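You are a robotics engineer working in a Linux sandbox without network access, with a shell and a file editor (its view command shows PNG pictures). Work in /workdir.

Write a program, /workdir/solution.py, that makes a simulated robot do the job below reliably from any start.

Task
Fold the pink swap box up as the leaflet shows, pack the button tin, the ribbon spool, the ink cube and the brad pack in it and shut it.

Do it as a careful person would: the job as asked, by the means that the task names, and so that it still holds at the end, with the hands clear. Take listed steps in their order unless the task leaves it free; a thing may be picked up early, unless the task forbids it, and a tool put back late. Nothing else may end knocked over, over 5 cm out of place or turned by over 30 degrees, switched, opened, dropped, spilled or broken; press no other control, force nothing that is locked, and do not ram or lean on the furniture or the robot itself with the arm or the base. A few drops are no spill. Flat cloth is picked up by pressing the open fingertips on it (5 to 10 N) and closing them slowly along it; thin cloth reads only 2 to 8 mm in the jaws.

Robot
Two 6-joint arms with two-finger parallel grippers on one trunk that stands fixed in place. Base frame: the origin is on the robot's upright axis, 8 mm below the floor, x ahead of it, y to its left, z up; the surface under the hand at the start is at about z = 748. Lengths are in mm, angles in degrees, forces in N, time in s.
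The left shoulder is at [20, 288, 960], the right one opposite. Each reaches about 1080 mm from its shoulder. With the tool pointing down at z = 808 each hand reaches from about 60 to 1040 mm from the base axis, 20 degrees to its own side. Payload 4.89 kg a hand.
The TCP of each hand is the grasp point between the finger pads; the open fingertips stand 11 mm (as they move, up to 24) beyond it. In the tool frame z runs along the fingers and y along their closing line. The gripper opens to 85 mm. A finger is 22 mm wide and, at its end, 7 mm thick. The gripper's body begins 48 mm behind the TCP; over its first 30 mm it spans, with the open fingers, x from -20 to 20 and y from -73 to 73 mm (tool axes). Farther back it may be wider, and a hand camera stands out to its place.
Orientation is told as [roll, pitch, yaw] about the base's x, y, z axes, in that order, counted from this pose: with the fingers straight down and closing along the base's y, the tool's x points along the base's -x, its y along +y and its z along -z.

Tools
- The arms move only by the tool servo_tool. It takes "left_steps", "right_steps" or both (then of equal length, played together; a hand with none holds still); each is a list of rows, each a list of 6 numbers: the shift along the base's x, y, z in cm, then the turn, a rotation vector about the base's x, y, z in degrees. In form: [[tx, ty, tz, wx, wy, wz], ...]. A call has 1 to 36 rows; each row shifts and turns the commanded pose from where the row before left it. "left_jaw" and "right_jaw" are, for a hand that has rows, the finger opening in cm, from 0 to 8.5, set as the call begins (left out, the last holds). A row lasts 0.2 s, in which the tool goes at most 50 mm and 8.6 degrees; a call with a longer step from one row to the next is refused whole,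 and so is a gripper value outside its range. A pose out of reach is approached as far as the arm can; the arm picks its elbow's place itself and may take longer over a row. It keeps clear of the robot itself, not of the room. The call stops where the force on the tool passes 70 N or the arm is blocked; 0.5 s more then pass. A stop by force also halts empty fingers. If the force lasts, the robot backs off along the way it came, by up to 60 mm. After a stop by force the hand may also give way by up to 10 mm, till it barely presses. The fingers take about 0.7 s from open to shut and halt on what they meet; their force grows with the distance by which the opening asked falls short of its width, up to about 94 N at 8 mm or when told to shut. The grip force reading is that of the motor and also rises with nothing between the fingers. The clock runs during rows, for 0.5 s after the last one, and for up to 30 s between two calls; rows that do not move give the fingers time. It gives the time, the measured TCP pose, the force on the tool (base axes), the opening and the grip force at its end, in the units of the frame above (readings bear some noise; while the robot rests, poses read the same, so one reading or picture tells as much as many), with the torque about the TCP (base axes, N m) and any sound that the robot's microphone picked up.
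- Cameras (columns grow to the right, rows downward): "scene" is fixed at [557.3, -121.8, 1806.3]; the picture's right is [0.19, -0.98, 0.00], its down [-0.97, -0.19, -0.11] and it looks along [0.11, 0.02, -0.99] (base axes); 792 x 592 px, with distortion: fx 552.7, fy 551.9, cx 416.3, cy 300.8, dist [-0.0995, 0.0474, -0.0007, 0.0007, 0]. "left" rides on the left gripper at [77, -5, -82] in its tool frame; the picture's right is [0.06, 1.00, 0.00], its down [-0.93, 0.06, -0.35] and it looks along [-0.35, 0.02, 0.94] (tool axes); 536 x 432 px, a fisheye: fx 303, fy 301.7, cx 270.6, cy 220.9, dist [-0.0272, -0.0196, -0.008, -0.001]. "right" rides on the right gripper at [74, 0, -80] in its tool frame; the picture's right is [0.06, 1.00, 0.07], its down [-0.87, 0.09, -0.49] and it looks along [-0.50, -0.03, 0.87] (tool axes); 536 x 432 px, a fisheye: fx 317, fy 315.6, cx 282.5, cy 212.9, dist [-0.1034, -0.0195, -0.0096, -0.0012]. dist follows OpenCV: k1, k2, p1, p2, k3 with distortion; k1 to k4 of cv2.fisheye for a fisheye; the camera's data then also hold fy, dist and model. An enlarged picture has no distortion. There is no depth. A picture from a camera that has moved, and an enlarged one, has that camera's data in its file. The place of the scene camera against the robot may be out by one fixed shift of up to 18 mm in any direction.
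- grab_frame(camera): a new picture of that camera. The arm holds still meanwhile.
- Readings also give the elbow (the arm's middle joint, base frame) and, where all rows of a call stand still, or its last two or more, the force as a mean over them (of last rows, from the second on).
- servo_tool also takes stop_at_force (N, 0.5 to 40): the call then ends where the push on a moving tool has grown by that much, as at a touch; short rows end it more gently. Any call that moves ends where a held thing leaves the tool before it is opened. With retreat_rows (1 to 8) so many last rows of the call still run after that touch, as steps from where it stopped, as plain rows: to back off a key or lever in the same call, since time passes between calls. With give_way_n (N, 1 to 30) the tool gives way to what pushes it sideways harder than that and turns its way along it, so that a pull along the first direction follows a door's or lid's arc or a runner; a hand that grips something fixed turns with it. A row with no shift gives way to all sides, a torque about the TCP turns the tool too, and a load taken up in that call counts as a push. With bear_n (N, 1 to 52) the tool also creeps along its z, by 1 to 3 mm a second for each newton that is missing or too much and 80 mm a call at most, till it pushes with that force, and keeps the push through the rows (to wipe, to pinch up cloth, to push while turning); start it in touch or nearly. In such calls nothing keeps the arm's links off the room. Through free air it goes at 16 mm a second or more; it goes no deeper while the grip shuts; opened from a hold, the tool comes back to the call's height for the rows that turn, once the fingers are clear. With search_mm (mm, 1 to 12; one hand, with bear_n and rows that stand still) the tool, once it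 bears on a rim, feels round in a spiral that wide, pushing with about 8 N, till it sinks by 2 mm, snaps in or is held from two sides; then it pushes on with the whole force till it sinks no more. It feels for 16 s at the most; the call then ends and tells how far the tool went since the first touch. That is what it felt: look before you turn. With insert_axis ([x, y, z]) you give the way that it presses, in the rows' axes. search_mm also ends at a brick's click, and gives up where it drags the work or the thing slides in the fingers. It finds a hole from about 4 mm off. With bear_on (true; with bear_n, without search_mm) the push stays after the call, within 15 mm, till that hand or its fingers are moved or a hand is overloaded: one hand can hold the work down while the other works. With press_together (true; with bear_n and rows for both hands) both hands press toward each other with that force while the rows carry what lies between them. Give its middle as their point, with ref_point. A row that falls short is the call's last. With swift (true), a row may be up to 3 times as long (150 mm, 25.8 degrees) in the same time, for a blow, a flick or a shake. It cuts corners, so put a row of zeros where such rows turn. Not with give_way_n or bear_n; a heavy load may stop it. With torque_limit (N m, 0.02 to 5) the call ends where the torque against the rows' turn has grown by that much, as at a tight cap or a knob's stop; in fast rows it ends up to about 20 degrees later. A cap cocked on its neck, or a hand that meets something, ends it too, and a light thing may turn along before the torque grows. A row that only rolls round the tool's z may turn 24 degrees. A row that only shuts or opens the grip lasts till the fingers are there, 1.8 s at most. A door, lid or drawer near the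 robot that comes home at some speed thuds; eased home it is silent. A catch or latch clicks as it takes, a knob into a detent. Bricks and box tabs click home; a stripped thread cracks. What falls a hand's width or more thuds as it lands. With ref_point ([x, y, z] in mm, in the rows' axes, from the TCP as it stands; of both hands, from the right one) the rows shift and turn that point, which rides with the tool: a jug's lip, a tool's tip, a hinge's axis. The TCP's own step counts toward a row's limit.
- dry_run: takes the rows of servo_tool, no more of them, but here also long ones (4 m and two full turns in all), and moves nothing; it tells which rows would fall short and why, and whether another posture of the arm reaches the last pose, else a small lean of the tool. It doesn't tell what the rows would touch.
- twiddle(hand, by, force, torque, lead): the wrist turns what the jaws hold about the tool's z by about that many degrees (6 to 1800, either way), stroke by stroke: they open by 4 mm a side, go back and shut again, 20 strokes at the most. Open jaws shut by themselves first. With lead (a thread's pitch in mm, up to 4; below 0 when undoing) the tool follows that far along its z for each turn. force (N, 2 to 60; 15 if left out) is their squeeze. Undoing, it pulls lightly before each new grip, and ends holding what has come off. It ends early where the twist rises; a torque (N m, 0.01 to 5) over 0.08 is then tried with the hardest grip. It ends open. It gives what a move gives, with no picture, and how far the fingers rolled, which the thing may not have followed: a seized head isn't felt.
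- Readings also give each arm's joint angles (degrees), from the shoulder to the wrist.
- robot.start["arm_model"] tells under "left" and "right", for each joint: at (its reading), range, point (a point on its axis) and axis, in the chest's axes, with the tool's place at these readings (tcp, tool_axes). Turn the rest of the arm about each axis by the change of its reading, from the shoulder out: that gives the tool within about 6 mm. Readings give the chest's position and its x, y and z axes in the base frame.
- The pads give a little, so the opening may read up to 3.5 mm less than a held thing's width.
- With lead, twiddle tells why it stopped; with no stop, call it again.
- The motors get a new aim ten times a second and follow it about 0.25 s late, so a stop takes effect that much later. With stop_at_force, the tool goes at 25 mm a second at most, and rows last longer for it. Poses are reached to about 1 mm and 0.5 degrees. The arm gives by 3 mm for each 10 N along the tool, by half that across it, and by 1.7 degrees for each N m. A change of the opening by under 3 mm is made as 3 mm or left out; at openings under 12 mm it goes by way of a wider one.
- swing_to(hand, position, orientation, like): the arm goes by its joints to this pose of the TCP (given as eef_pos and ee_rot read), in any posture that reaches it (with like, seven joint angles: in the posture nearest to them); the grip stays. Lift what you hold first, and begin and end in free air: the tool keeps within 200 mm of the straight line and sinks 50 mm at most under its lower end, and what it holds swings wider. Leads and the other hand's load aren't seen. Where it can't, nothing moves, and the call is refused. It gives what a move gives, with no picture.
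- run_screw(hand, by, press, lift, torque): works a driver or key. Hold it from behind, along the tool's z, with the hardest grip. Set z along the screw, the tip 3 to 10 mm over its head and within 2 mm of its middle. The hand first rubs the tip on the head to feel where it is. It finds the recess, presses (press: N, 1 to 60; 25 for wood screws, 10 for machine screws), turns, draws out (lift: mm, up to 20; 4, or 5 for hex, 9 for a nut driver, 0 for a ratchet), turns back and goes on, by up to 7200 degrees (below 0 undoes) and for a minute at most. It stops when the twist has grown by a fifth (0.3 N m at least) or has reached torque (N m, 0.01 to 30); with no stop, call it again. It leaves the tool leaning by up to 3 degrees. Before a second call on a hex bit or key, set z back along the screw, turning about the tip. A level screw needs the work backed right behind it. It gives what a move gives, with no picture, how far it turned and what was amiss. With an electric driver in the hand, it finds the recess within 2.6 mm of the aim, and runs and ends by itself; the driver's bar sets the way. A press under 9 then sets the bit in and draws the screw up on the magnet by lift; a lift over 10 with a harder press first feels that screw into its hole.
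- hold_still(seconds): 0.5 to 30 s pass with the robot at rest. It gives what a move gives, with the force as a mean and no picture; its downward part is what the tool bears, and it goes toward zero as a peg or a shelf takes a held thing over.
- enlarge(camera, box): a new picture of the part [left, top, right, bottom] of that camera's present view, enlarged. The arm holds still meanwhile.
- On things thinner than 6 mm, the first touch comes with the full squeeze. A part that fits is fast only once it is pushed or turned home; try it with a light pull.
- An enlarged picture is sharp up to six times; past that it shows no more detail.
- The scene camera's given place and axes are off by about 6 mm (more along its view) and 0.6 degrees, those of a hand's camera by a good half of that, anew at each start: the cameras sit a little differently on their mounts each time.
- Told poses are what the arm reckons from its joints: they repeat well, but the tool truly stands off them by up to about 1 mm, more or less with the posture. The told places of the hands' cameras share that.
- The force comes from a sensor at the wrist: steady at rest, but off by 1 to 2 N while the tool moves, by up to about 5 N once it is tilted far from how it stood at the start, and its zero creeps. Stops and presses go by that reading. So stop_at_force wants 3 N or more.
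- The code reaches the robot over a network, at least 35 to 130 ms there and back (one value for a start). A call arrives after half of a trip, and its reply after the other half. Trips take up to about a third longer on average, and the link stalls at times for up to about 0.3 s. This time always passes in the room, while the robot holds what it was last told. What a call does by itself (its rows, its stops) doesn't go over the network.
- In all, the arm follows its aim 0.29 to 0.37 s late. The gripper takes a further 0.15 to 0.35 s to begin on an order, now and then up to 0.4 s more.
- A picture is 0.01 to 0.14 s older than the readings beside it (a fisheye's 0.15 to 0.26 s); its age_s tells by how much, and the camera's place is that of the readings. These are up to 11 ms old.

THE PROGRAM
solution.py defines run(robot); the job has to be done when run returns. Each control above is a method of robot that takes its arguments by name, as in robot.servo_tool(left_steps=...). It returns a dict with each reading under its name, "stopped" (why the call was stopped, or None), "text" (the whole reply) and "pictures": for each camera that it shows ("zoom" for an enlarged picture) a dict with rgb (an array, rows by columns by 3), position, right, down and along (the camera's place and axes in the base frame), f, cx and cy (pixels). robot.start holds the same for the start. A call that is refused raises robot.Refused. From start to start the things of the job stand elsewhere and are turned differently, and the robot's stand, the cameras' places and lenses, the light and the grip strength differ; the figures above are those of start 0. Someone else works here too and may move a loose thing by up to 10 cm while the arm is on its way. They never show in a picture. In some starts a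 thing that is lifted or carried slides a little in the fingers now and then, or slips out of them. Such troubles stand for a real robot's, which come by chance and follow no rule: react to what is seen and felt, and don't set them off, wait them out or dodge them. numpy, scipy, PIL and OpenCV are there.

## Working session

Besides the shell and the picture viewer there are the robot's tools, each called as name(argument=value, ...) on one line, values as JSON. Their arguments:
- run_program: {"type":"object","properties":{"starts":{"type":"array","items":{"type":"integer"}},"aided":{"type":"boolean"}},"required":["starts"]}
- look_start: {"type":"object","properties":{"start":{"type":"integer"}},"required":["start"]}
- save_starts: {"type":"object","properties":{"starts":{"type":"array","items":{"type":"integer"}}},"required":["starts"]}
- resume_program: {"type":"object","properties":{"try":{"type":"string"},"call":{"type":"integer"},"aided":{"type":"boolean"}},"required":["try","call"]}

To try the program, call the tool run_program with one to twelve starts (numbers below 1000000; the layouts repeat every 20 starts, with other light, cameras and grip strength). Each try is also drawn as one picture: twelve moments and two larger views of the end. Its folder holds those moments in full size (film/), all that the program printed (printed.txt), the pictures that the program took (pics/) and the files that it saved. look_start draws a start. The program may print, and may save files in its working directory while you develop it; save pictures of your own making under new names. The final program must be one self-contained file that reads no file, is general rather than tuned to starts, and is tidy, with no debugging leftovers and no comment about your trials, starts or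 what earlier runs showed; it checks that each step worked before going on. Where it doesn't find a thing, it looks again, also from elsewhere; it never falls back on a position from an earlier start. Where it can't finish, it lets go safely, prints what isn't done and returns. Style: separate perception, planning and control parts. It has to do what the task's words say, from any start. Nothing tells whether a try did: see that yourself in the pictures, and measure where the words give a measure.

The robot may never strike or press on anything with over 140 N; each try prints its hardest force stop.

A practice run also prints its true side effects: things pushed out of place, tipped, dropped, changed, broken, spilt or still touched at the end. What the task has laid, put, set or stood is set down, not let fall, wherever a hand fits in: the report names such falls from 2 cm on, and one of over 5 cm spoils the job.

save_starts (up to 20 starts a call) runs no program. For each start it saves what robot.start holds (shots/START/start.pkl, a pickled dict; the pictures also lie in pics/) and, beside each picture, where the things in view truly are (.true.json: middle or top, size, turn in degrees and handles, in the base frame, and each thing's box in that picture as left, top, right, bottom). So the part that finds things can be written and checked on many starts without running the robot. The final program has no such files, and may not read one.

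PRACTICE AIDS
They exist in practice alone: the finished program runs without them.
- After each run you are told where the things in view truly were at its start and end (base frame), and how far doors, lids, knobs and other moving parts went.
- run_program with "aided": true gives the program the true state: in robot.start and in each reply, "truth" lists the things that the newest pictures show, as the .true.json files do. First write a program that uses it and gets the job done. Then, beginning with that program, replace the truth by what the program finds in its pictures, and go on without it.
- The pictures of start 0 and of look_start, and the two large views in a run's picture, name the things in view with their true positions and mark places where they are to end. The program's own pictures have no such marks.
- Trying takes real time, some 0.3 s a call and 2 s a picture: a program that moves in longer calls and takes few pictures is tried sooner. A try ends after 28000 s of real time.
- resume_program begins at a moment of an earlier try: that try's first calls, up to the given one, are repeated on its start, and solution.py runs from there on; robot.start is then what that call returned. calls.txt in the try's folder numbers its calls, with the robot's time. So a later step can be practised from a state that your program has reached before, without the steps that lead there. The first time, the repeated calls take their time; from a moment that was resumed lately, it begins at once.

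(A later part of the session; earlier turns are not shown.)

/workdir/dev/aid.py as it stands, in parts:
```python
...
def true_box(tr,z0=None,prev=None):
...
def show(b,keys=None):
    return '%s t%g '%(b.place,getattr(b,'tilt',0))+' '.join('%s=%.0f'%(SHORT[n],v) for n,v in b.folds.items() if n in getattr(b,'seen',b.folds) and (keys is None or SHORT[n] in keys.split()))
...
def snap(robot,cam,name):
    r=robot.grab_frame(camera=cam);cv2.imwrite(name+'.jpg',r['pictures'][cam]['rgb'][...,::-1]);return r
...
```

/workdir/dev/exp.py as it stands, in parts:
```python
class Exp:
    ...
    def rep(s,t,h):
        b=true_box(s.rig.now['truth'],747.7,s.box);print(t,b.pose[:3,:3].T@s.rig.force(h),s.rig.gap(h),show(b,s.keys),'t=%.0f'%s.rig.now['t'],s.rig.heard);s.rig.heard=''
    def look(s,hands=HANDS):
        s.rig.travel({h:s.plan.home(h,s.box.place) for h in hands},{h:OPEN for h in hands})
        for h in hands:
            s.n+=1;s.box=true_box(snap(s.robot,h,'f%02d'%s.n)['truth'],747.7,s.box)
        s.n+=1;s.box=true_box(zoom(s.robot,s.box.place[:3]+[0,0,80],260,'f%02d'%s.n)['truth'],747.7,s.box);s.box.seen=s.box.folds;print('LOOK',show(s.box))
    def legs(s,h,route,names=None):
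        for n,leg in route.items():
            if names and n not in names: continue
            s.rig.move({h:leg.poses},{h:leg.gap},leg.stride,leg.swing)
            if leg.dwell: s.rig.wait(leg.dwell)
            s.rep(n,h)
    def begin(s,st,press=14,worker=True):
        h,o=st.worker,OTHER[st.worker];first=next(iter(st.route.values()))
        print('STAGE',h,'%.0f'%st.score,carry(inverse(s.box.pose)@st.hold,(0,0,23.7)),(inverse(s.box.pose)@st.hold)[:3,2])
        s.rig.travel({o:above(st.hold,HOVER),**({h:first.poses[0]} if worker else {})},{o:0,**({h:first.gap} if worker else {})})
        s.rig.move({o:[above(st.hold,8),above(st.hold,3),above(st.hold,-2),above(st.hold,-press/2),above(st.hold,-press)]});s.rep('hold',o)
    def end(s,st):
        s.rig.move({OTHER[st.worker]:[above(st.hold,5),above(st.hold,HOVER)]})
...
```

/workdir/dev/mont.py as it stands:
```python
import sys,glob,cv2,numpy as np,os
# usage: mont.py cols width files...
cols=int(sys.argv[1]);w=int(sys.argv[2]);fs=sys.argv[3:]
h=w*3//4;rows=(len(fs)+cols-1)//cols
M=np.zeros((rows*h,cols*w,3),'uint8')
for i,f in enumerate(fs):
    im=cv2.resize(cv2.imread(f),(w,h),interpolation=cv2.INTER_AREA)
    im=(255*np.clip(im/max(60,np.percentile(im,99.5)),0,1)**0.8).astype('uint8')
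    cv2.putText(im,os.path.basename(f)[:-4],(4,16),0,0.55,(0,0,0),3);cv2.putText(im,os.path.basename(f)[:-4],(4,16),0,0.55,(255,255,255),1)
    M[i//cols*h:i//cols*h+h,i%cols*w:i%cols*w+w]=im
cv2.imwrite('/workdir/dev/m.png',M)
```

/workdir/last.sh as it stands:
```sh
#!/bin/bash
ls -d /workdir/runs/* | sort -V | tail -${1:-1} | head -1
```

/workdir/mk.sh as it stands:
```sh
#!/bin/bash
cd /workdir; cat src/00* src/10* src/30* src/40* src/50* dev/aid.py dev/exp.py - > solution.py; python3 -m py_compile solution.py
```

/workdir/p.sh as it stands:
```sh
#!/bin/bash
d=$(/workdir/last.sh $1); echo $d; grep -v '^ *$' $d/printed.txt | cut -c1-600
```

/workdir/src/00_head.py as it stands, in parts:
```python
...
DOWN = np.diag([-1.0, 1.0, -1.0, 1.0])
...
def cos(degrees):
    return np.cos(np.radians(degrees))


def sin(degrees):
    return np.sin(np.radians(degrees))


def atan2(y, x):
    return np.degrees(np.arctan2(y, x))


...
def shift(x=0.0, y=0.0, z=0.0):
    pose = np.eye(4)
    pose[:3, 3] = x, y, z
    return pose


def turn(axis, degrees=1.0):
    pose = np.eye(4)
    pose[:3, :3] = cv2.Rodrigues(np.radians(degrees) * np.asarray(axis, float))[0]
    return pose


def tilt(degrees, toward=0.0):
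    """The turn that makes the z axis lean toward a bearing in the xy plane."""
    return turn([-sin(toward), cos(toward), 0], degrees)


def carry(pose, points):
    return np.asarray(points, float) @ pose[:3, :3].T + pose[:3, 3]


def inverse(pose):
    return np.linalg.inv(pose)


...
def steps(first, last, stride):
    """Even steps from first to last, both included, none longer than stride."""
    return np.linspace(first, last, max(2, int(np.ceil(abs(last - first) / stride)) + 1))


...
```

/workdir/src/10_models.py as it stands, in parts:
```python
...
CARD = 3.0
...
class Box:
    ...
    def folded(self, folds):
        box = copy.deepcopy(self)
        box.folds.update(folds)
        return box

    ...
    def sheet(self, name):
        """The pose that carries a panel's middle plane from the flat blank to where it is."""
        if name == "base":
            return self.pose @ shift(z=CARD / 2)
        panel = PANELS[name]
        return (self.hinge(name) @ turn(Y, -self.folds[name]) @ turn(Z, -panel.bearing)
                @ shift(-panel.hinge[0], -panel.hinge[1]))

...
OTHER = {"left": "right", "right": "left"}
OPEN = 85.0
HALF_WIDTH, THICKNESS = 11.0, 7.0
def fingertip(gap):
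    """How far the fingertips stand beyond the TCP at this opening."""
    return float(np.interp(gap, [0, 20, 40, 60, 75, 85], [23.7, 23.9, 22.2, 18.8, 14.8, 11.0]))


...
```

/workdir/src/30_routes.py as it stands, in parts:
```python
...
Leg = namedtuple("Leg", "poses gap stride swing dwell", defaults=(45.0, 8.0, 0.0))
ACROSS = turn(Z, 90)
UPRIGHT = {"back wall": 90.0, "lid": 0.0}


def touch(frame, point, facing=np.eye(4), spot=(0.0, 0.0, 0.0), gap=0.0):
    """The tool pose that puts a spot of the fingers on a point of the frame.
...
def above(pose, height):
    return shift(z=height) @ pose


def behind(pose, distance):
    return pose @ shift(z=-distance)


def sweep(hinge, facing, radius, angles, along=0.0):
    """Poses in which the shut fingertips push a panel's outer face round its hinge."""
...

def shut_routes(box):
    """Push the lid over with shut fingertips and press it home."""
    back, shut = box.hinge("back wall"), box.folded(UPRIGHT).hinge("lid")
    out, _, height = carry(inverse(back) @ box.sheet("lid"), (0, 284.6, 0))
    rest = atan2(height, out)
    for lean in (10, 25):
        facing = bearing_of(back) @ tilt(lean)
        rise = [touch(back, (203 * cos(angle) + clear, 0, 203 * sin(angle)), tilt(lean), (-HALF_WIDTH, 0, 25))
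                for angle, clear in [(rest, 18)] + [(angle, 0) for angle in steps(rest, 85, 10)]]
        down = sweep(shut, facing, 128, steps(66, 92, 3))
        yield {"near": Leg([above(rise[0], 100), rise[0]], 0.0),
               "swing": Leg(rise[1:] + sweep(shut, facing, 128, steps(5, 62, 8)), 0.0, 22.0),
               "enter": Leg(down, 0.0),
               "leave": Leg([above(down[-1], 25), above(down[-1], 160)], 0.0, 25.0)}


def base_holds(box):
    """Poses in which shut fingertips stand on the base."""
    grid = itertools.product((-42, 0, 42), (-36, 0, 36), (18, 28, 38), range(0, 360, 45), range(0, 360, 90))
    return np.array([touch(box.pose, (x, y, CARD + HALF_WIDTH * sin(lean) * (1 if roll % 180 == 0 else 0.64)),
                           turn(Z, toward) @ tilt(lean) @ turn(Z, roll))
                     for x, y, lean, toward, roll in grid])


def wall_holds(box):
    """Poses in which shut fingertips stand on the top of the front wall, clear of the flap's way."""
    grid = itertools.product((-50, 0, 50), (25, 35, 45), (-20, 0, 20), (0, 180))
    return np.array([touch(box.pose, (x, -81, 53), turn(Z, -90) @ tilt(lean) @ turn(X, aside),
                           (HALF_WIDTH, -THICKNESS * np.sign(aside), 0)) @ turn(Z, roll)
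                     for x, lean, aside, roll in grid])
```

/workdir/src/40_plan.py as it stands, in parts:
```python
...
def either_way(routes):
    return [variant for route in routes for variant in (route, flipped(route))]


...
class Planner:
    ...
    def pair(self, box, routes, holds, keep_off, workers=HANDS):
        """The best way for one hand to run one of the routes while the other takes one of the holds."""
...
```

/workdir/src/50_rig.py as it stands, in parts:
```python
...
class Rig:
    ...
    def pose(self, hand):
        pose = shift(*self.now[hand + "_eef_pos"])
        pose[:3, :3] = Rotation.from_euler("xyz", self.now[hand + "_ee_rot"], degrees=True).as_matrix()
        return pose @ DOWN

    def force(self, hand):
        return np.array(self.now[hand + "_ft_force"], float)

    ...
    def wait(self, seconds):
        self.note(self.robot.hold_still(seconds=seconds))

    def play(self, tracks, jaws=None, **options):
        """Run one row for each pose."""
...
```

resume_program(try="022_start0", call=99, aided=true)

```text
start 0: the program ran to its end; ended at 395 s after 95 calls; force stops 0; side effects: none; picture: runs/025_start0/film.png
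truly, at the start (base frame, mm): pink swap box middle [647.0, 40.0, 749.0], turned -36.0 degrees; button tin middle [781.0, -318.0, 763.0], turned -160.0 degrees; pink swap box inside top [648.0, 41.0, 751.0], turned -36.0 degrees; ribbon spool middle [644.0, -390.0, 763.0], turned 150.0 degrees; ink cube middle [686.0, -268.0, 763.0], turned -159.0 degrees; brad pack middle [728.0, -400.0, 762.0], turned 73.0 degrees; pink swap box left side middle [553.0, 108.0, 749.0], turned to 0.0 degrees (shut 90.0, open 0.0); pink swap box left back ear middle [615.0, 194.0, 749.0], turned to 0.0 degrees (shut 90.0, open 0.0); pink swap box left front ear middle [490.0, 21.0, 749.0], turned to -0.0 degrees (shut 90.0, open 0.0); pink swap box back wall middle [710.0, 126.0, 749.0], turned to -0.0 degrees (shut 90.0, open 0.0); pink swap box front wall middle [585.0, -47.0, 749.0], turned to -0.0 degrees (shut 90.0, open 0.0); pink swap box left lid wing middle [685.0, 274.0, 749.0], turned to 0.0 degrees (shut 90.0, open 0.0); supplies board middle [711.0, -353.0, 750.0], turned 154.0 degrees; pink swap box wall top middle [568.0, -70.0, 749.0], turned to -0.0 degrees (shut 90.0, open 0.0); pink swap box inner wall middle [552.0, -92.0, 749.0], turned to -0.0 degrees (shut 90.0, open 0.0); pink swap box lid middle [770.0, 209.0, 749.0], turned to 0.0 degrees (shut 90.0, open 0.0)
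truly, at the end (base frame, mm): pink swap box middle [650.0, 35.0, 749.0], turned 10.0 degrees; button tin middle [781.0, -318.0, 763.0], turned -160.0 degrees; pink swap box inside top [650.0, 37.0, 751.0], turned 10.0 degrees; ribbon spool middle [644.0, -390.0, 763.0], turned 150.0 degrees; ink cube middle [686.0, -268.0, 763.0], turned -159.0 degrees; brad pack middle [728.0, -400.0, 762.0], turned 73.0 degrees; pink swap box lid flap middle [633.0, 138.0, 934.0], turned to 102.5 degrees (shut 90.0, open 0.0); pink swap box left lid wing middle [548.0, 121.0, 866.0], turned to 91.5 degrees (shut 90.0, open 0.0); pink swap box lid middle [630.0, 154.0, 861.0], turned to 41.6 degrees (shut 90.0, open 0.0); pink swap box right lid wing middle [719.0, 150.0, 866.0], turned to 91.0 degrees (shut 90.0, open 0.0); pink swap box left back ear middle [575.0, 103.0, 773.0], turned to 88.1 degrees (shut 90.0, open 0.0); pink swap box wall top middle [664.0, -42.0, 800.0], turned to 81.1 degrees (shut 90.0, open 0.0); pink swap box back wall middle [634.0, 133.0, 767.0], turned to 45.4 degrees (shut 90.0, open 0.0); pink swap box left side middle [561.0, 20.0, 774.0], turned to 91.4 degrees (shut 90.0, open 0.0); pink swap box front wall middle [664.0, -46.0, 774.0], turned to 89.5 degrees (shut 90.0, open 0.0); pink swap box inner wall middle [663.0, -39.0, 776.0], turned to 98.0 degrees (shut 90.0, open 0.0)
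truly, parts that move: pink swap box left side turns from 90 (shut) to 0 (open) degrees: 0 at the start, 0 to 91.5 on the way, 91.4 at the end; pink swap box left back ear turns from 90 (shut) to 0 (open) degrees: 0 at the start, 0 to 89.5 on the way, 88.1 at the end; pink swap box left front ear turns from 90 (shut) to 0 (open) degrees: -0 at the start, -0 to 89.6 on the way, 89.6 at the end; pink swap box back wall turns from 90 (shut) to 0 (open) degrees: -0 at the start, -0 to 90.5 on the way, 45.4 at the end; pink swap box front wall turns from 90 (shut) to 0 (open) degrees: -0 at the start, -0 to 89.5 on the way, 89.5 at the end; pink swap box left lid wing turns from 90 (shut) to 0 (open) degrees: 0 at the start, 0 to 156.7 on the way, 91.5 at the end; pink swap box wall top turns from 90 (shut) to 0 (open) degrees: -0 at the start, -0 to 81.1 on the way, 81.1 at the end; pink swap box inner wall turns from 90 (shut) to 0 (open) degrees: -0 at the start, -0 to 98.1 on the way, 98 at the end
```

```bash
cd /workdir; ./p.sh | cut -c1-170; python3 dev/mont.py 4 450 runs/025_start0/{f06,g1,f09,f12,f11,g2,f14,f15}.jpg
```

```text
/workdir/runs/025_start0
LOOK [647.   42.2 747.7 -35. ] t0 fw=90 wt=81 iw=98 bw=-0 l=0 f=0 ls=92 rs=90 lfe=90 rfe=88 lbe=87 rbe=86 lw=0 rw=0
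STAGE left 39 [-0.   0.   6.4] [ 0.   0.3 -1. ]
hold [-3.6 -6.9 27.1] 0.0 [647.   42.4 747.7 -35.1] t0 bw=0 l=-0 f=0 t=216 
near [ 0.5 -0.7  0.2] 60.0 [647.   42.4 747.7 -35.1] t0 bw=0 l=-0 f=0 t=217 
land [-0.7 -1.6  3.5] 60.0 [647.   42.4 747.7 -35.1] t0 bw=0 l=-0 f=0 t=219 
slide [1.5 6.  2.3] 60.0 [647.   42.4 747.7 -35.1] t0 bw=0 l=-0 f=-0 t=221 
rub [0.7 7.3 0.6] 60.0 [647.   42.4 747.7 -35.1] t0 bw=2 l=3 f=-0 t=223 
raise [0.2 0.  0.3] 60.0 [647.4  42.4 747.7 -35.1] t0 bw=83 l=13 f=2 t=231 
leave [ 0.1 -1.   0. ] 60.0 [647.4  42.4 747.7 -35.1] t0 bw=34 l=2 f=1 t=234 
LOOK [647.   42.4 747.7 -35.1] t0 fw=90 wt=81 iw=98 bw=34 l=2 f=1 ls=92 rs=90 lfe=90 rfe=88 lbe=88 rbe=86 lw=0 rw=0
STAGE left 26 [-42.  -36.    7.3] [-0.6 -0.  -0.8]
hold [-2.  -7.8 28.2] 0.0 [647.   42.4 747.7 -35.1] t0 bw=34 l=2 f=1 t=243 
near [-0.1 -0.9  0. ] 85.2 [647.   42.4 747.7 -35.1] t0 bw=34 l=2 f=1 lw=0 t=244 
raise [ 0.1 -0.3 -0.2] 85.2 [647.   42.4 747.7 -35.1] t0 bw=74 l=8 f=1 t=247 
narrow [-0.2 -0.2  0.2] 15.6 [647.2  42.4 747.7 -35.2] t0 bw=81 l=9 f=1 t=250 
lower [ 0.  -0.2  0.3] 15.6 [647.2  42.4 747.7 -35.2] t0 bw=81 l=9 f=1 lw=0 t=251 
pinch [-0.   1.1  2.1] 2.9 [647.4  42.4 747.7 -35.1] t0 bw=87 l=4 f=-1 lw=0 t=253 
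SPIN -90
spin [ 0.8  0.3 -0.2] 2.9 [ 637.3   46.9  747.7 -125. ] t0 bw=79 l=11 f=0 lw=0 rw=0 t=260 
WING 39.12451611741355
near [0.3 0.2 1.1] 0.0 [ 637.8   46.7  747.7 -125.1] t0 bw=79 l=11 f=0 lw=0 rw=0 t=263 
bend [ 3.4 -2.   1.2] 0.0 [ 641.2   46.9  747.7 -125. ] t0 bw=79 l=11 f=0 lw=0 rw=156 t=272 
leave [-0.1  0.2  1. ] 0.0 [ 638.8   45.9  747.7 -125. ] t0 bw=79 l=11 f=0 lw=0 rw=91 t=274 
SPIN 135
spin [-0.1 -0.5  0. ] 2.9 [649.9  32.9 747.7   9.6] t0 bw=80 l=10 f=0 lw=0 rw=91 t=282 
WING 39.12947581222529
near [-0.7  1.8 -0.1] 0.0 [650.   32.7 747.7   9.8] t0 bw=80 l=10 f=0 lw=0 rw=91 t=286 
bend [-3.2 -0.8 -1.6] 0.0 [652.8  35.  747.7  10.2] t1 bw=79 l=11 f=0 lw=157 rw=91 t=294 
leave [-0.2  1.7 -0.9] 0.0 [650.1  32.7 747.7  10.2] t0 bw=79 l=10 f=0 lw=92 rw=91 t=296 
SPIN 0
spin [ 0.1 -0.5  0.1] 2.9 [650.1  32.7 747.7  10.2] t0 bw=79 l=10 f=0 lw=92 rw=91 t=312 
STAGE left 22 [ 42.  -36.    7.3] [ 0.6 -0.  -0.8]
hold [-4.6 -1.1 22. ] 0.0 [650.   32.9 747.7  10.4] t0 bw=80 l=10 f=0 lw=92 rw=91 t=316 
loosen [-0.4 -0.2  0. ] 12.0 [650.   32.9 747.7  10.4] t0 bw=80 l=9 f=0 lw=92 rw=91 t=318 
slide [-0.3 -0.4 -0.3] 12.0 [650.2  33.  747.7  10.1] t0 bw=80 l=8 f=0 t=319 
pinch [-0.2 -0.1 -0.3] 2.9 [650.2  33.  747.7  10.1] t0 bw=81 l=8 f=0 t=321 
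bend [  1.8 -16.2   0.3] 2.9 [649.9  38.1 747.7  10. ] t0 l=1 f=118 lw=92 rw=91 t=329 
back [ 1.3 -7.5 -1.2] 2.9 [650.   36.6 747.7   9.8] t0 l=2 f=68 lw=92 rw=91 t=332 
open [-0.4 -0.5  0. ] 59.5 [650.   36.6 747.7   9.8] t0 l=2 f=68 lw=92 rw=91 t=335 
leave [-0.5 -0.1 -0.4] 59.5 [650.   36.6 747.7   9.8] t0 bw=33 l=2 f=68 t=336 
LOOK [650.   35.7 747.7   9.9] t0 fw=90 wt=81 iw=98 bw=33 l=2 f=68 ls=92 rs=90 lfe=90 rfe=88 lbe=88 rbe=86 lw=92 rw=91
STAGE left 6 [42.   0.   5.2] [ 0.3 -0.  -1. ]
hold [-5.9 -3.1 22.7] 0.0 [650.   35.8 747.7  10. ] t0 bw=33 l=2 f=68 t=346 
near [-1.7 -1.1 -0.2] 32.9 [650.   35.8 747.7  10. ] t0 bw=33 l=2 f=68 t=347 
push [-1.4  1.3  2. ] 32.9 [650.   36.  747.7  10. ] t0 bw=33 l=4 f=125 lw=92 rw=91 t=349 
squeeze 140 [-0.7  1.3  1.9] 25.2 [650.   36.  747.7  10. ] t0 bw=32 l=4 f=138 lw=92 rw=91 t=350 
squeeze 155 [-0.5  0.9  1.7] 18.5 [650.   36.  747.7  10. ] t0 bw=32 l=3 f=153 lw=92 rw=91 t=352 
squeeze 172 [ 0.7 -0.1  0.6] 7.7 [650.   36.  747.7  10. ] t0 bw=34 l=2 f=172 lw=92 rw=91 t=360 
open [-1.2 -0.8 -0.3] 61.9 [650.   36.3 747.7   9.9] t0 bw=34 l=2 f=103 lw=92 rw=91 t=362 
leave [-0.9 -1.1  0.1] 61.9 [650.   36.4 747.7   9.8] t0 bw=34 l=2 f=103 t=365 
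LOOK [650.   35.7 747.7   9.9] t0 fw=90 wt=81 iw=98 bw=34 l=2 f=103 ls=91 rs=90 lfe=90 rfe=88 lbe=88 rbe=86 lw=92 rw=91
STAGE left 26 [-50.  -73.2  60.8] [-0.   0.7 -0.7]
hold [-4.9 -1.9 23.5] 0.0 [650.   35.6 747.7   9.8] t0 l=2 f=103 lw=92 rw=91 t=376 
near [-0.2 -0.5  0.3] 0.0 [650.   35.6 747.7   9.8] t0 fw=90 iw=98 l=2 f=103 ls=91 rs=90 lbe=88 lw=92 rw=91 t=377 
swing [-0.1  0.4  1. ] 0.0 [650.   35.6 747.7   9.8] t0 fw=90 iw=98 bw=90 l=61 f=102 ls=91 rs=90 lw=92 rw=91 t=382 
in [-0.3  0.5  0.8] 0.0 [650.   35.6 747.7   9.8] t0 fw=90 iw=98 bw=90 l=65 f=102 ls=91 rs=90 lw=92 rw=91 t=383 
in [-0.2  0.6  1.5] 0.0 [650.4  35.6 747.7   9.7] t1 fw=90 iw=98 bw=90 l=67 f=108 ls=91 rs=90 lw=92 rw=91 t=384 
in [-0.6  0.7  1.1] 0.0 [650.4  35.6 747.7   9.7] t0 fw=90 iw=98 bw=90 l=71 f=109 ls=91 rs=90 lw=92 rw=91 t=385 
in [-0.2  0.6  0.9] 0.0 [650.6  35.6 747.7   9.7] t0 fw=90 iw=98 bw=90 l=73 f=111 ls=91 rs=90 lw=92 rw=91 t=386 
in [-1.6  0.6  2.3] 0.0 [650.6  35.6 747.7   9.7] t0 fw=90 iw=98 bw=90 l=76 f=116 ls=91 rs=90 lw=92 rw=91 t=386 
in [-0.3  1.   3.8] 0.0 [650.6  35.6 747.7   9.7] t0 fw=90 iw=98 bw=90 l=79 f=124 ls=91 rs=90 lw=92 rw=91 t=387 
in [-1.2  3.2  8.5] 0.0 [650.6  35.6 747.7   9.7] t0 fw=90 iw=98 bw=90 l=80 f=141 ls=91 rs=90 lw=92 rw=91 t=388 
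in [-3.7  6.6 19.6] 0.0 [650.6  35.6 747.7   9.7] t0 fw=89 iw=98 bw=90 l=81 f=145 ls=91 rs=90 lw=92 rw=91 t=389 
leave [-0.5 -0.4 -0.1] 0.0 [650.6  35.6 747.7   9.7] t0 fw=90 iw=98 bw=46 l=42 f=102 ls=91 rs=90 lbe=88 lw=92 t=391 
LOOK [650.3  35.3 747.7   9.6] t0 fw=90 wt=81 iw=98 bw=45 l=42 f=102 ls=91 rs=90 lfe=90 rfe=88 lbe=88 rbe=86 lw=92 rw=91
322.7487895488739                                                                                                                                                         
```

View /workdir/dev/m.png

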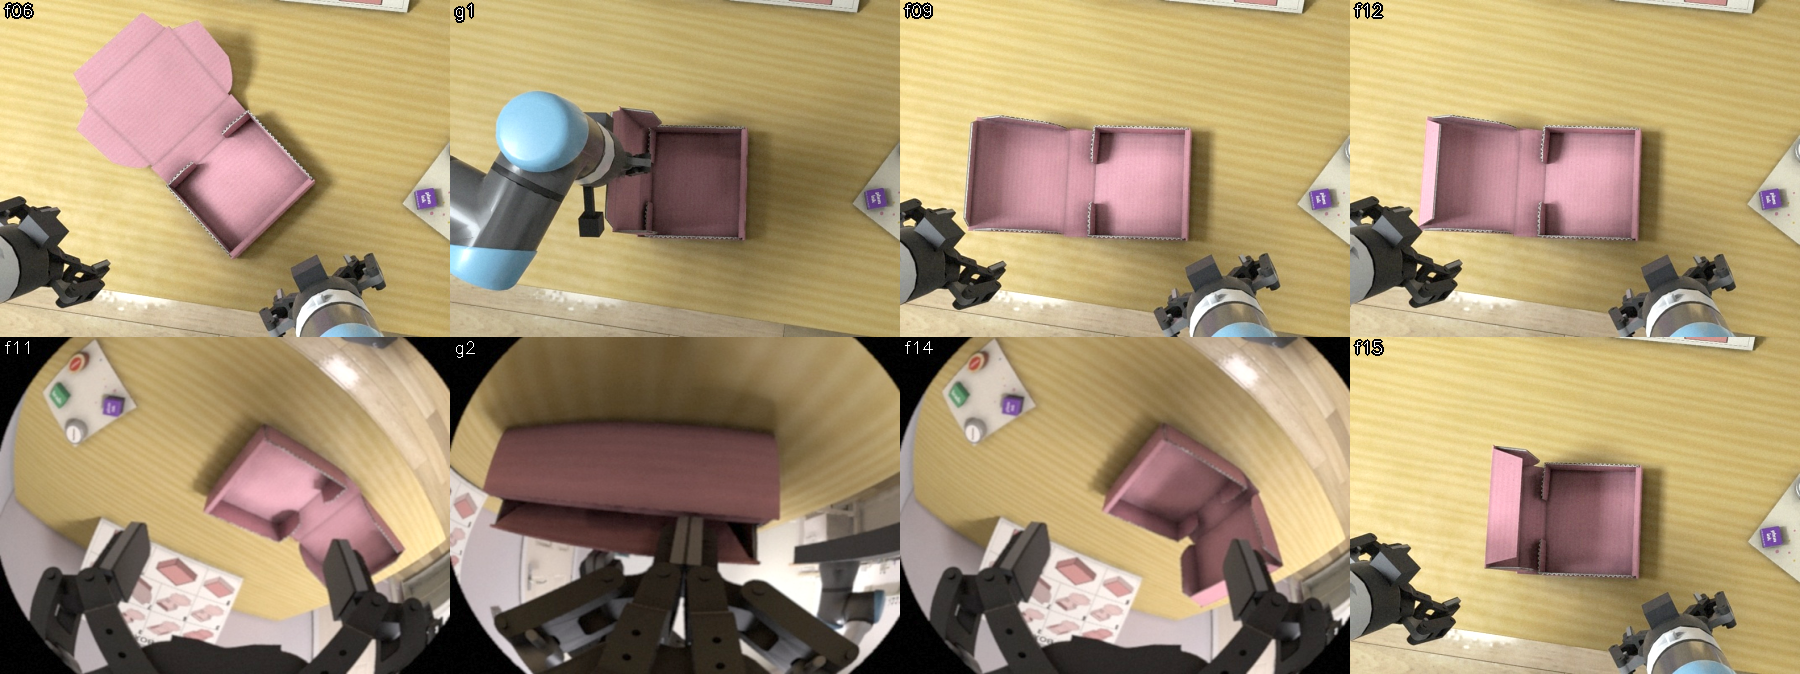

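```bash
cd /workdir; grep -n enlarge runs/025_start0/calls.txt | cut -c1-80; python3 - <<'EOF'
s=open('src/30_routes.py').read()
i=s.index('def wall_holds')
s=s[:i]+'''def wall_holds(box):
    """Poses in which the end of the shut fingers bears on the front wall's outer top edge."""
    grid = itertools.product((-60, -30, 0, 30, 60), (22, 30, 38), (0, 180))
    return np.array([touch(box.pose, (x, -83, 53), turn(Z, -90) @ tilt(lean), (-3, 0, 0)) @ turn(Z, roll)
                     for x, lean, roll in grid])


'''
open('src/30_routes.py','w').write(s)
EOF
./mk.sh <<'EOF'
def main(e):
    rig,plan=e.rig,e.plan
    e.box.folds.update({'back wall':34,'lid':2})
    def sh(b): return plan.pair(b,either_way(shut_routes(b)),wall_holds(b),np.zeros((0,3)))
    st=sh(e.box);e.begin(st,5);e.keys+=' ls rs lbe rbe fw iw'
    e.legs(st.worker,st.route,['near','swing'])
    for p in st.route['enter'].poses:
        e.legs(st.worker,{'in':Leg([p],0)})
        if np.linalg.norm(rig.force(st.worker))>20: break
    snap(e.robot,OTHER[st.worker],'g2')
    e.legs(st.worker,st.route,['leave']);e.end(st);e.look();rig.wait(20);e.rep('later','left')
EOF
```

```text
105:105 211.0 s enlarge
119:119 238.4 s enlarge
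144:144 299.5 s enlarge
160:160 339.7 s enlarge
175:175 370.9 s enlarge
194:194 395.4 s enlarge
```

resume_program(try="025_start0", call=175, aided=true)

```text
start 0: the program ran to its end; ended at 416 s after 23 calls; force stops 0; side effects: none; picture: runs/026_start0/film.png
truly, at the start (base frame, mm): pink swap box middle [647.0, 40.0, 749.0], turned -36.0 degrees; button tin middle [781.0, -318.0, 763.0], turned -160.0 degrees; pink swap box inside top [648.0, 41.0, 751.0], turned -36.0 degrees; ribbon spool middle [644.0, -390.0, 763.0], turned 150.0 degrees; ink cube middle [686.0, -268.0, 763.0], turned -159.0 degrees; brad pack middle [728.0, -400.0, 762.0], turned 73.0 degrees; pink swap box left side middle [553.0, 108.0, 749.0], turned to 0.0 degrees (shut 90.0, open 0.0); pink swap box left back ear middle [615.0, 194.0, 749.0], turned to 0.0 degrees (shut 90.0, open 0.0); pink swap box left front ear middle [490.0, 21.0, 749.0], turned to -0.0 degrees (shut 90.0, open 0.0); pink swap box back wall middle [710.0, 126.0, 749.0], turned to -0.0 degrees (shut 90.0, open 0.0); pink swap box front wall middle [585.0, -47.0, 749.0], turned to -0.0 degrees (shut 90.0, open 0.0); pink swap box left lid wing middle [685.0, 274.0, 749.0], turned to 0.0 degrees (shut 90.0, open 0.0); supplies board middle [711.0, -353.0, 750.0], turned 154.0 degrees; pink swap box wall top middle [568.0, -70.0, 749.0], turned to -0.0 degrees (shut 90.0, open 0.0); pink swap box inner wall middle [552.0, -92.0, 749.0], turned to -0.0 degrees (shut 90.0, open 0.0); pink swap box lid middle [770.0, 209.0, 749.0], turned to 0.0 degrees (shut 90.0, open 0.0)
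truly, at the end (base frame, mm): pink swap box middle [650.0, 36.0, 749.0], turned 10.0 degrees; button tin middle [781.0, -318.0, 763.0], turned -160.0 degrees; pink swap box inside top [650.0, 38.0, 751.0], turned 10.0 degrees; ribbon spool middle [644.0, -390.0, 763.0], turned 150.0 degrees; ink cube middle [686.0, -268.0, 763.0], turned -159.0 degrees; brad pack middle [728.0, -400.0, 762.0], turned 73.0 degrees; pink swap box lid flap middle [637.0, 113.0, 932.0], turned to 102.0 degrees (shut 90.0, open 0.0); pink swap box left lid wing middle [550.0, 107.0, 864.0], turned to 91.5 degrees (shut 90.0, open 0.0); pink swap box lid middle [632.0, 141.0, 863.0], turned to 48.2 degrees (shut 90.0, open 0.0); pink swap box right lid wing middle [721.0, 136.0, 864.0], turned to 91.0 degrees (shut 90.0, open 0.0); pink swap box left back ear middle [575.0, 103.0, 773.0], turned to 88.2 degrees (shut 90.0, open 0.0); pink swap box wall top middle [663.0, -41.0, 800.0], turned to 81.1 degrees (shut 90.0, open 0.0); pink swap box back wall middle [633.0, 133.0, 768.0], turned to 48.3 degrees (shut 90.0, open 0.0); pink swap box left side middle [560.0, 21.0, 774.0], turned to 91.4 degrees (shut 90.0, open 0.0); pink swap box front wall middle [664.0, -45.0, 774.0], turned to 89.5 degrees (shut 90.0, open 0.0); pink swap box inner wall middle [662.0, -38.0, 776.0], turned to 98.0 degrees (shut 90.0, open 0.0)
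truly, parts that move: pink swap box left side turns from 90 (shut) to 0 (open) degrees: 0 at the start, 0 to 91.5 on the way, 91.4 at the end; pink swap box left back ear turns from 90 (shut) to 0 (open) degrees: 0 at the start, 0 to 89.5 on the way, 88.2 at the end; pink swap box left front ear turns from 90 (shut) to 0 (open) degrees: -0 at the start, -0 to 89.6 on the way, 89.6 at the end; pink swap box back wall turns from 90 (shut) to 0 (open) degrees: -0 at the start, -0 to 87.4 on the way, 48.3 at the end; pink swap box front wall turns from 90 (shut) to 0 (open) degrees: -0 at the start, -0 to 90 on the way, 89.5 at the end; pink swap box left lid wing turns from 90 (shut) to 0 (open) degrees: 0 at the start, 0 to 156.7 on the way, 91.5 at the end; pink swap box wall top turns from 90 (shut) to 0 (open) degrees: -0 at the start, -0 to 81.1 on the way, 81.1 at the end; pink swap box inner wall turns from 90 (shut) to 0 (open) degrees: -0 at the start, -0 to 98.1 on the way, 98 at the end
```

```bash
cd /workdir; ./p.sh | cut -c1-170; python3 dev/mont.py 4 450 $(./last.sh)/{g2,f01,f02,f03}.jpg
```

```text
/workdir/runs/026_start0
STAGE left 35 [-60.  -85.4  51.2] [-0.   0.6 -0.8]
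hold [-1.  -4.3  9.7] 0.0 [650.1  35.7 747.7   9.9] t0 l=2 f=103 lw=92 rw=91 t=375 
near [-0.7 -0.5  0.1] 0.0 [650.1  35.7 747.7   9.9] t0 fw=90 iw=98 l=2 f=103 ls=91 lbe=88 lw=92 rw=91 t=376 
swing [-0.6  0.3  1. ] 0.0 [650.   35.6 747.7   9.8] t0 fw=90 iw=98 l=62 f=102 ls=91 rs=90 lw=92 rw=91 t=381 
in [-0.2 -0.1  1.2] 0.0 [650.   35.6 747.7   9.8] t0 fw=90 iw=98 l=65 f=102 ls=91 rs=90 lw=92 rw=91 t=382 
in [-0.3 -0.   1.1] 0.0 [650.   35.6 747.7   9.8] t0 fw=90 iw=98 l=68 f=102 ls=91 rs=90 lw=92 rw=91 t=383 
in [-0.4  0.6  0.9] 0.0 [650.   35.6 747.7   9.8] t0 fw=90 iw=98 l=71 f=102 ls=91 rs=90 lw=92 rw=91 t=384 
in [-0.6  0.4  1. ] 0.0 [650.   35.6 747.7   9.8] t0 fw=90 iw=98 l=74 f=102 ls=91 rs=90 lw=92 rw=91 t=384 
in [-0.7  0.2  0.9] 0.0 [650.   35.6 747.7   9.8] t0 fw=90 iw=98 l=77 f=102 ls=91 rs=90 lw=92 rw=91 t=385 
in [-0.4 -0.1  0.7] 0.0 [650.   35.6 747.7   9.8] t0 fw=90 iw=98 l=80 f=102 ls=91 rs=90 lw=92 rw=91 t=386 
in [-0.2 -0.4  1.3] 0.0 [650.   35.6 747.7   9.8] t0 fw=90 iw=98 l=83 f=102 ls=91 rs=90 lw=92 rw=91 t=387 
in [-0.6 -1.   1.4] 0.0 [650.   35.6 747.7   9.8] t0 fw=90 iw=98 l=85 f=102 ls=91 rs=90 lw=92 rw=91 t=388 
in [-0.3 -0.1  1.1] 0.0 [650.   35.6 747.7   9.8] t0 fw=90 iw=98 l=88 f=102 ls=91 rs=90 lw=92 rw=91 t=389 
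in [-0.1 -0.7  1. ] 0.0 [650.   35.6 747.7   9.8] t0 fw=90 iw=98 l=91 f=102 ls=91 rs=90 lw=92 rw=91 t=390 
leave [-0.5 -0.2  0.1] 0.0 [650.   35.6 747.7   9.8] t0 fw=90 iw=98 l=48 f=102 ls=91 rs=90 lbe=88 lw=92 t=392 
LOOK [650.   35.9 747.7   9.7] t0 fw=90 wt=81 iw=98 bw=48 l=48 f=102 ls=91 rs=90 lfe=90 rfe=88 lbe=88 rbe=88 lw=92 rw=91
later [-0.6 -0.4  0. ] 85.2 [650.   35.9 747.7   9.7] t0 fw=90 iw=98 bw=48 l=48 f=102 ls=91 lbe=88 lw=92 rw=91 t=416 
65.05826783180237                                                                                                                                                         
```

View /workdir/dev/m.png

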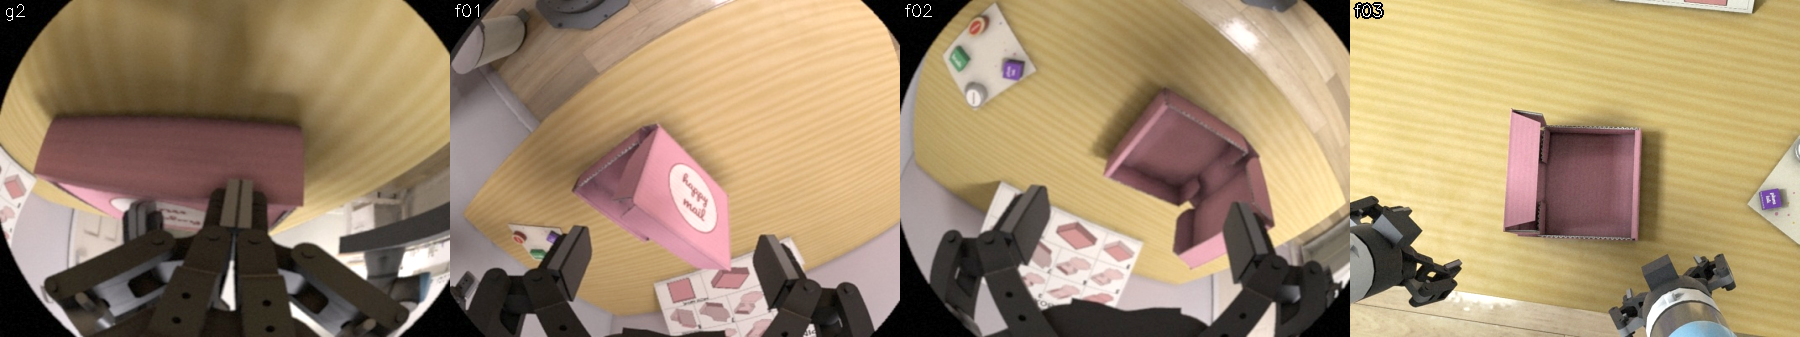

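```bash
cd /workdir; ./mk.sh <<'EOF'
def main(e):
    rig,plan=e.rig,e.plan
    e.box.folds.update({'back wall':34,'lid':2})
    def sh(b): return plan.pair(b,either_way(shut_routes(b)),wall_holds(b),np.zeros((0,3)))
    st=sh(e.box);e.begin(st,5);e.keys+=' ls rs lbe rbe fw iw';h=st.worker
    e.legs(h,st.route,['near','swing','enter'])
    for i in range(10):
        e.legs(h,{'in':Leg([shift(*(e.box.pose[:3,:3]@[0,-.6,-1.5]))@rig.aims[h]],0)});print(carry(inverse(e.box.pose)@rig.pose(h),(0,0,23.7)))
        if np.linalg.norm(rig.force(h))>14: break
    print(show(true_box(snap(e.robot,h,'g2')['truth'],747.7,e.box)))
    rig.wait(3)
    for i in range(5):
        e.legs(h,{'up':Leg([above(rig.aims[h],4)],0)})
    e.legs(st.worker,st.route,['leave']);e.end(st);e.look()
EOF
```

```text
(no output)
```

resume_program(try="025_start0", call=175, aided=true)

```text
start 0: the program ran to its end; ended at 403 s after 26 calls; force stops 0; side effects: none; picture: runs/027_start0/film.png
truly, at the start (base frame, mm): pink swap box middle [647.0, 40.0, 749.0], turned -36.0 degrees; button tin middle [781.0, -318.0, 763.0], turned -160.0 degrees; pink swap box inside top [648.0, 41.0, 751.0], turned -36.0 degrees; ribbon spool middle [644.0, -390.0, 763.0], turned 150.0 degrees; ink cube middle [686.0, -268.0, 763.0], turned -159.0 degrees; brad pack middle [728.0, -400.0, 762.0], turned 73.0 degrees; pink swap box left side middle [553.0, 108.0, 749.0], turned to 0.0 degrees (shut 90.0, open 0.0); pink swap box left back ear middle [615.0, 194.0, 749.0], turned to 0.0 degrees (shut 90.0, open 0.0); pink swap box left front ear middle [490.0, 21.0, 749.0], turned to -0.0 degrees (shut 90.0, open 0.0); pink swap box back wall middle [710.0, 126.0, 749.0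], turned to -0.0 degrees (shut 90.0, open 0.0); pink swap box front wall middle [585.0, -47.0, 749.0], turned to -0.0 degrees (shut 90.0, open 0.0); pink swap box left lid wing middle [685.0, 274.0, 749.0], turned to 0.0 degrees (shut 90.0, open 0.0); supplies board middle [711.0, -353.0, 750.0], turned 154.0 degrees; pink swap box wall top middle [568.0, -70.0, 749.0], turned to -0.0 degrees (shut 90.0, open 0.0); pink swap box inner wall middle [552.0, -92.0, 749.0], turned to -0.0 degrees (shut 90.0, open 0.0); pink swap box lid middle [770.0, 209.0, 749.0], turned to 0.0 degrees (shut 90.0, open 0.0)
truly, at the end (base frame, mm): pink swap box middle [650.0, 36.0, 749.0], turned 10.0 degrees; button tin middle [781.0, -318.0, 763.0], turned -160.0 degrees; pink swap box inside top [650.0, 38.0, 751.0], turned 10.0 degrees; ribbon spool middle [644.0, -390.0, 763.0], turned 150.0 degrees; ink cube middle [686.0, -268.0, 763.0], turned -159.0 degrees; brad pack middle [728.0, -400.0, 762.0], turned 73.0 degrees; pink swap box lid flap middle [641.0, 89.0, 925.0], turned to 102.0 degrees (shut 90.0, open 0.0); pink swap box left lid wing middle [552.0, 94.0, 859.0], turned to 91.4 degrees (shut 90.0, open 0.0); pink swap box lid middle [634.0, 128.0, 861.0], turned to 55.2 degrees (shut 90.0, open 0.0); pink swap box right lid wing middle [723.0, 123.0, 859.0], turned to 90.9 degrees (shut 90.0, open 0.0); pink swap box left back ear middle [575.0, 103.0, 773.0], turned to 88.3 degrees (shut 90.0, open 0.0); pink swap box wall top middle [663.0, -41.0, 800.0], turned to 81.0 degrees (shut 90.0, open 0.0); pink swap box back wall middle [634.0, 132.0, 768.0], turned to 50.4 degrees (shut 90.0, open 0.0); pink swap box left side middle [560.0, 21.0, 774.0], turned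 to 91.4 degrees (shut 90.0, open 0.0); pink swap box front wall middle [664.0, -45.0, 774.0], turned to 89.5 degrees (shut 90.0, open 0.0); pink swap box inner wall middle [662.0, -38.0, 776.0], turned to 98.0 degrees (shut 90.0, open 0.0)
truly, parts that move: pink swap box left side turns from 90 (shut) to 0 (open) degrees: 0 at the start, 0 to 91.4 on the way, 91.4 at the end; pink swap box left back ear turns from 90 (shut) to 0 (open) degrees: 0 at the start, 0 to 88.3 on the way, 88.3 at the end; pink swap box left front ear turns from 90 (shut) to 0 (open) degrees: -0 at the start, -0 to -0 on the way, -0 at the end; pink swap box back wall turns from 90 (shut) to 0 (open) degrees: -0 at the start, -0 to 90.6 on the way, 50.4 at the end; pink swap box front wall turns from 90 (shut) to 0 (open) degrees: -0 at the start, -0 to 89.5 on the way, 89.5 at the end; pink swap box left lid wing turns from 90 (shut) to 0 (open) degrees: 0 at the start, 0 to 91.5 on the way, 91.4 at the end; pink swap box wall top turns from 90 (shut) to 0 (open) degrees: -0 at the start, -0 to 81 on the way, 81 at the end; pink swap box inner wall turns from 90 (shut) to 0 (open) degrees: -0 at the start, -0 to 98 on the way, 98 at the end
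```

```bash
cd /workdir; ./p.sh | cut -c1-170; python3 dev/mont.py 4 450 $(./last.sh)/{g2,f01,f02,f03}.jpg
```

```text
/workdir/runs/027_start0
STAGE left 35 [-60.  -85.4  51.2] [-0.   0.6 -0.8]
hold [-0.8 -3.5  7.9] 0.0 [650.   35.6 747.7   9.8] t0 l=2 f=103 lw=92 rw=91 t=375 
near [-0.5 -0.6  0.3] 0.0 [650.   35.6 747.7   9.8] t0 fw=90 iw=98 l=2 f=103 ls=91 rs=90 lbe=88 lw=92 rw=91 t=376 
swing [-0.2  0.3  1.1] 0.0 [650.   35.6 747.7   9.8] t0 fw=90 iw=98 bw=90 l=62 f=102 ls=91 rs=90 lw=92 rw=91 t=381 
enter [-0.4 -0.6  1.3] 0.0 [650.   35.6 747.7   9.8] t0 fw=90 iw=98 bw=90 l=91 f=102 ls=91 rs=90 lw=92 rw=91 t=384 
in [-0.5 -0.5  1.1] 0.0 [650.   35.6 747.7   9.8] t0 fw=90 iw=98 bw=90 l=92 f=102 ls=91 rs=90 lw=92 rw=91 t=385 
[ -0.1 -56.9  52.7]
in [-0.6  0.1  1. ] 0.0 [650.   35.6 747.7   9.8] t0 fw=90 iw=98 bw=90 l=92 f=102 ls=91 rs=90 lw=92 rw=91 t=385 
[ -0.3 -57.8  50.8]
in [-0.8  1.3  4.1] 0.0 [650.   35.6 747.7   9.8] t0 fw=90 iw=98 bw=90 l=92 f=102 ls=91 rs=90 lw=92 rw=91 t=386 
[ -0.1 -58.6  50.5]
in [-1.3  2.4  6.2] 0.0 [650.   35.6 747.7   9.8] t0 fw=90 iw=98 bw=90 l=92 f=102 ls=91 rs=90 lw=92 rw=91 t=387 
[ -0.1 -58.9  50.4]
in [-1.9  3.3  8.6] 0.0 [650.   35.6 747.7   9.8] t0 fw=90 iw=98 bw=90 l=92 f=102 ls=91 rs=90 lw=92 rw=91 t=388 
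[  0.  -59.1  50.2]
in [-2.9  3.8 12.7] 0.0 [650.   35.6 747.7   9.8] t0 fw=90 iw=98 bw=90 l=92 f=102 ls=91 rs=90 lw=92 rw=91 t=389 
[  0.  -59.1  50.1]
in [-2.9  5.3 14.7] 0.0 [650.   35.6 747.7   9.8] t0 fw=90 iw=98 bw=91 l=92 f=103 ls=91 rs=90 lw=92 rw=91 t=390 
[  0.2 -59.6  49.9]
[650.   35.6 747.7   9.8] t0 fw=90 wt=81 iw=98 bw=91 l=92 f=103 ls=91 rs=90 lw=92 rw=91
up [-1.   2.7  7. ] 0.0 [650.   35.6 747.7   9.8] t0 fw=90 iw=98 bw=90 l=92 f=103 ls=91 rs=90 lw=91 rw=91 t=394 
up [-0.4 -0.1  0.7] 0.0 [650.   35.6 747.7   9.8] t0 fw=90 iw=98 bw=90 l=92 f=102 ls=91 rs=90 lw=91 rw=91 t=395 
up [-0.5 -0.3  0.5] 0.0 [650.   35.6 747.7   9.8] t0 fw=90 iw=98 bw=90 l=91 f=102 ls=91 rs=90 lw=91 rw=91 t=396 
up [-0.3 -0.4  0.3] 0.0 [650.   35.6 747.7   9.8] t0 fw=90 iw=98 bw=90 l=89 f=102 ls=91 rs=90 lw=91 rw=91 t=397 
up [-0.3 -0.2  0.3] 0.0 [650.   35.6 747.7   9.8] t0 fw=90 iw=98 bw=90 l=88 f=102 ls=91 rs=90 lw=91 rw=91 t=398 
leave [-0.6 -0.7 -0.2] 0.0 [650.   35.6 747.7   9.8] t0 fw=90 iw=98 l=55 f=102 ls=91 rs=90 lbe=88 lw=91 rw=91 t=400 
LOOK [650.   36.1 747.7   9.8] t0 fw=90 wt=81 iw=98 bw=50 l=55 f=102 ls=91 rs=90 lfe=88 rfe=88 lbe=88 rbe=88 lw=91 rw=91
63.66047263145447                                                                                                                                                         
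```

```bash
cd /workdir; python3 - <<'EOF'
s=open('src/30_routes.py').read()
i=s.index('def shut_routes');j=s.index('def base_holds')
s=s[:i]+'''def shut_routes(box):
    """Swing the lid over with one open finger, so that the other comes to stand behind the back wall."""
    back, hinge = box.hinge("back wall"), box.folded(UPRIGHT).hinge("lid")
    out, _, height = carry(inverse(back) @ box.sheet("lid"), (0, 284.6, 0))
    rest, radius, span = atan2(height, out), np.hypot(out, height), OPEN + THICKNESS

    def hooking(angle, clear=0.0):
        point = radius * cos(angle) + clear, 0, radius * sin(angle)
        return touch(back, point, tilt(15) @ ACROSS, (0, OPEN / 2 + 12, 24), OPEN)

    def pushing(fold, reach=None):
        lean = np.interp(fold, (0, TUCK[0], 90), (15, 38, 9))
        reach = reach or (span * cos(lean) - 3) / sin(fold)
        point = carry(inverse(back) @ hinge @ turn(Y, -fold), (reach, 0, -CARD / 2))
        return touch(back, point, tilt(lean) @ ACROSS, (0, OPEN / 2 + THICKNESS, 0), OPEN)

    rise = [hooking(angle) for angle in np.arange(rest, 86, 9)]
    over = [pushing(fold, 128 - 0.7 * fold) for fold in steps(max(5, rest - 85), TUCK[0] - 8, 8)]
    down = [pushing(fold) for fold in steps(TUCK[-1], 90, 3)]
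    yield {"near": Leg([above(hooking(rest, 18), 110), hooking(rest, 18)], OPEN),
           "swing": Leg(rise + over + [pushing(TUCK[0])], OPEN, 22.0),
           "enter": Leg([pushing(fold) for fold in TUCK], OPEN),
           "down": Leg(down, OPEN),
           "leave": Leg([shift(*(8 * back[:3, 0] + 25 * Z)) @ down[-1], above(down[-1], 140)], OPEN, 25.0)}


def tuck_route(box, hold):
    """From its hold on the front wall, the other hand bends the flap in and leads it behind that wall."""
    facing = hold @ DOWN
    facing[:3, 3] = 0
    aside = carry(inverse(box.pose) @ hold, (0, 0, fingertip(0)))[0]

    def pushing(lid, flaps):
        return sweep(box.folded({"back wall": 88.5, "lid": lid + 1.5}).hinge("flap"), facing, 25, flaps, -aside)

    lead = [pushing(lid, [105])[0] for lid in TUCK]
    press = touch(box.pose, (aside, -52, 53), box.pose.T @ facing * [[1, 1, 1, 0]] * [[1], [1], [1], [0]] + np.diag([0, 0, 0, 1.]))
    away = shift(*(-22 * box.pose[:3, 1] + 12 * Z)) @ lead[-1]
    return {"near": Leg([behind(hold, 30), behind(hold, 70), *pushing(TUCK[0], [box.folds["flap"] - 25])], 0.0),
            "bend": Leg(pushing(TUCK[0], steps(box.folds["flap"] - 10, 105, 10)), 0.0),
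            "enter": Leg(lead, 0.0),
            "away": Leg([away, above(away, 35)], 0.0, 15.0),
            "press": Leg([above(press, 30), above(press, 8), above(press, 3), above(press, -3)], 0.0, 30.0),
            "leave": Leg([above(press, 10), above(press, 100)], 0.0)}


'''+s[j:]
s=s.replace('''UPRIGHT = {"back wall": 90.0, "lid": 0.0}
''','''UPRIGHT = {"back wall": 90.0, "lid": 0.0}
TUCK = steps(60.0, 76.0, 2.0)
''')
i=s.index('def wall_holds')
s=s[:i]+'''def wall_holds(box):
    """Poses in which the end of the shut fingers bears on the front wall's outer top edge."""
    grid = itertools.product((-20, 0, 20), (30, 36), (0, 180))
    return np.array([touch(box.pose, (x, -83, 53), turn(Z, -90) @ tilt(lean) @ ACROSS, (0, -2, 0)) @ turn(Z, roll)
                     for x, lean, roll in grid])


'''
open('src/30_routes.py','w').write(s)
EOF
./mk.sh <<'EOF'
def main(e):
    rig,plan=e.rig,e.plan
    e.box.folds.update({'back wall':33,'lid':2})
    def sh(b): return plan.pair(b,either_way(shut_routes(b)),wall_holds(b),np.zeros((0,3)))
    st=sh(e.box);e.begin(st,5);e.keys+=' ls rs lbe rbe';h=st.worker;o=OTHER[h]
    e.legs(h,st.route,['near','swing'])
    t=tuck_route(e.box,st.hold);e.legs(o,t,['near','bend']);print(show(true_box(snap(e.robot,h,'g0')['truth'],747.7,e.box)));snap(e.robot,o,'g1')
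    for k in (slice(0,5),slice(5,9)):
        rig.play({h:st.route['enter'].poses[k],o:t['enter'].poses[k]});e.rep('enter',h);e.rep('enter',o)
    e.legs(o,t,['away']);snap(e.robot,o,'g2');e.legs(h,st.route,['down']);e.legs(o,t,['press']);e.legs(h,st.route,['leave']);e.legs(o,t,['leave']);e.look();rig.wait(20);e.rep('later',h)
EOF
```

```text
(no output)
```

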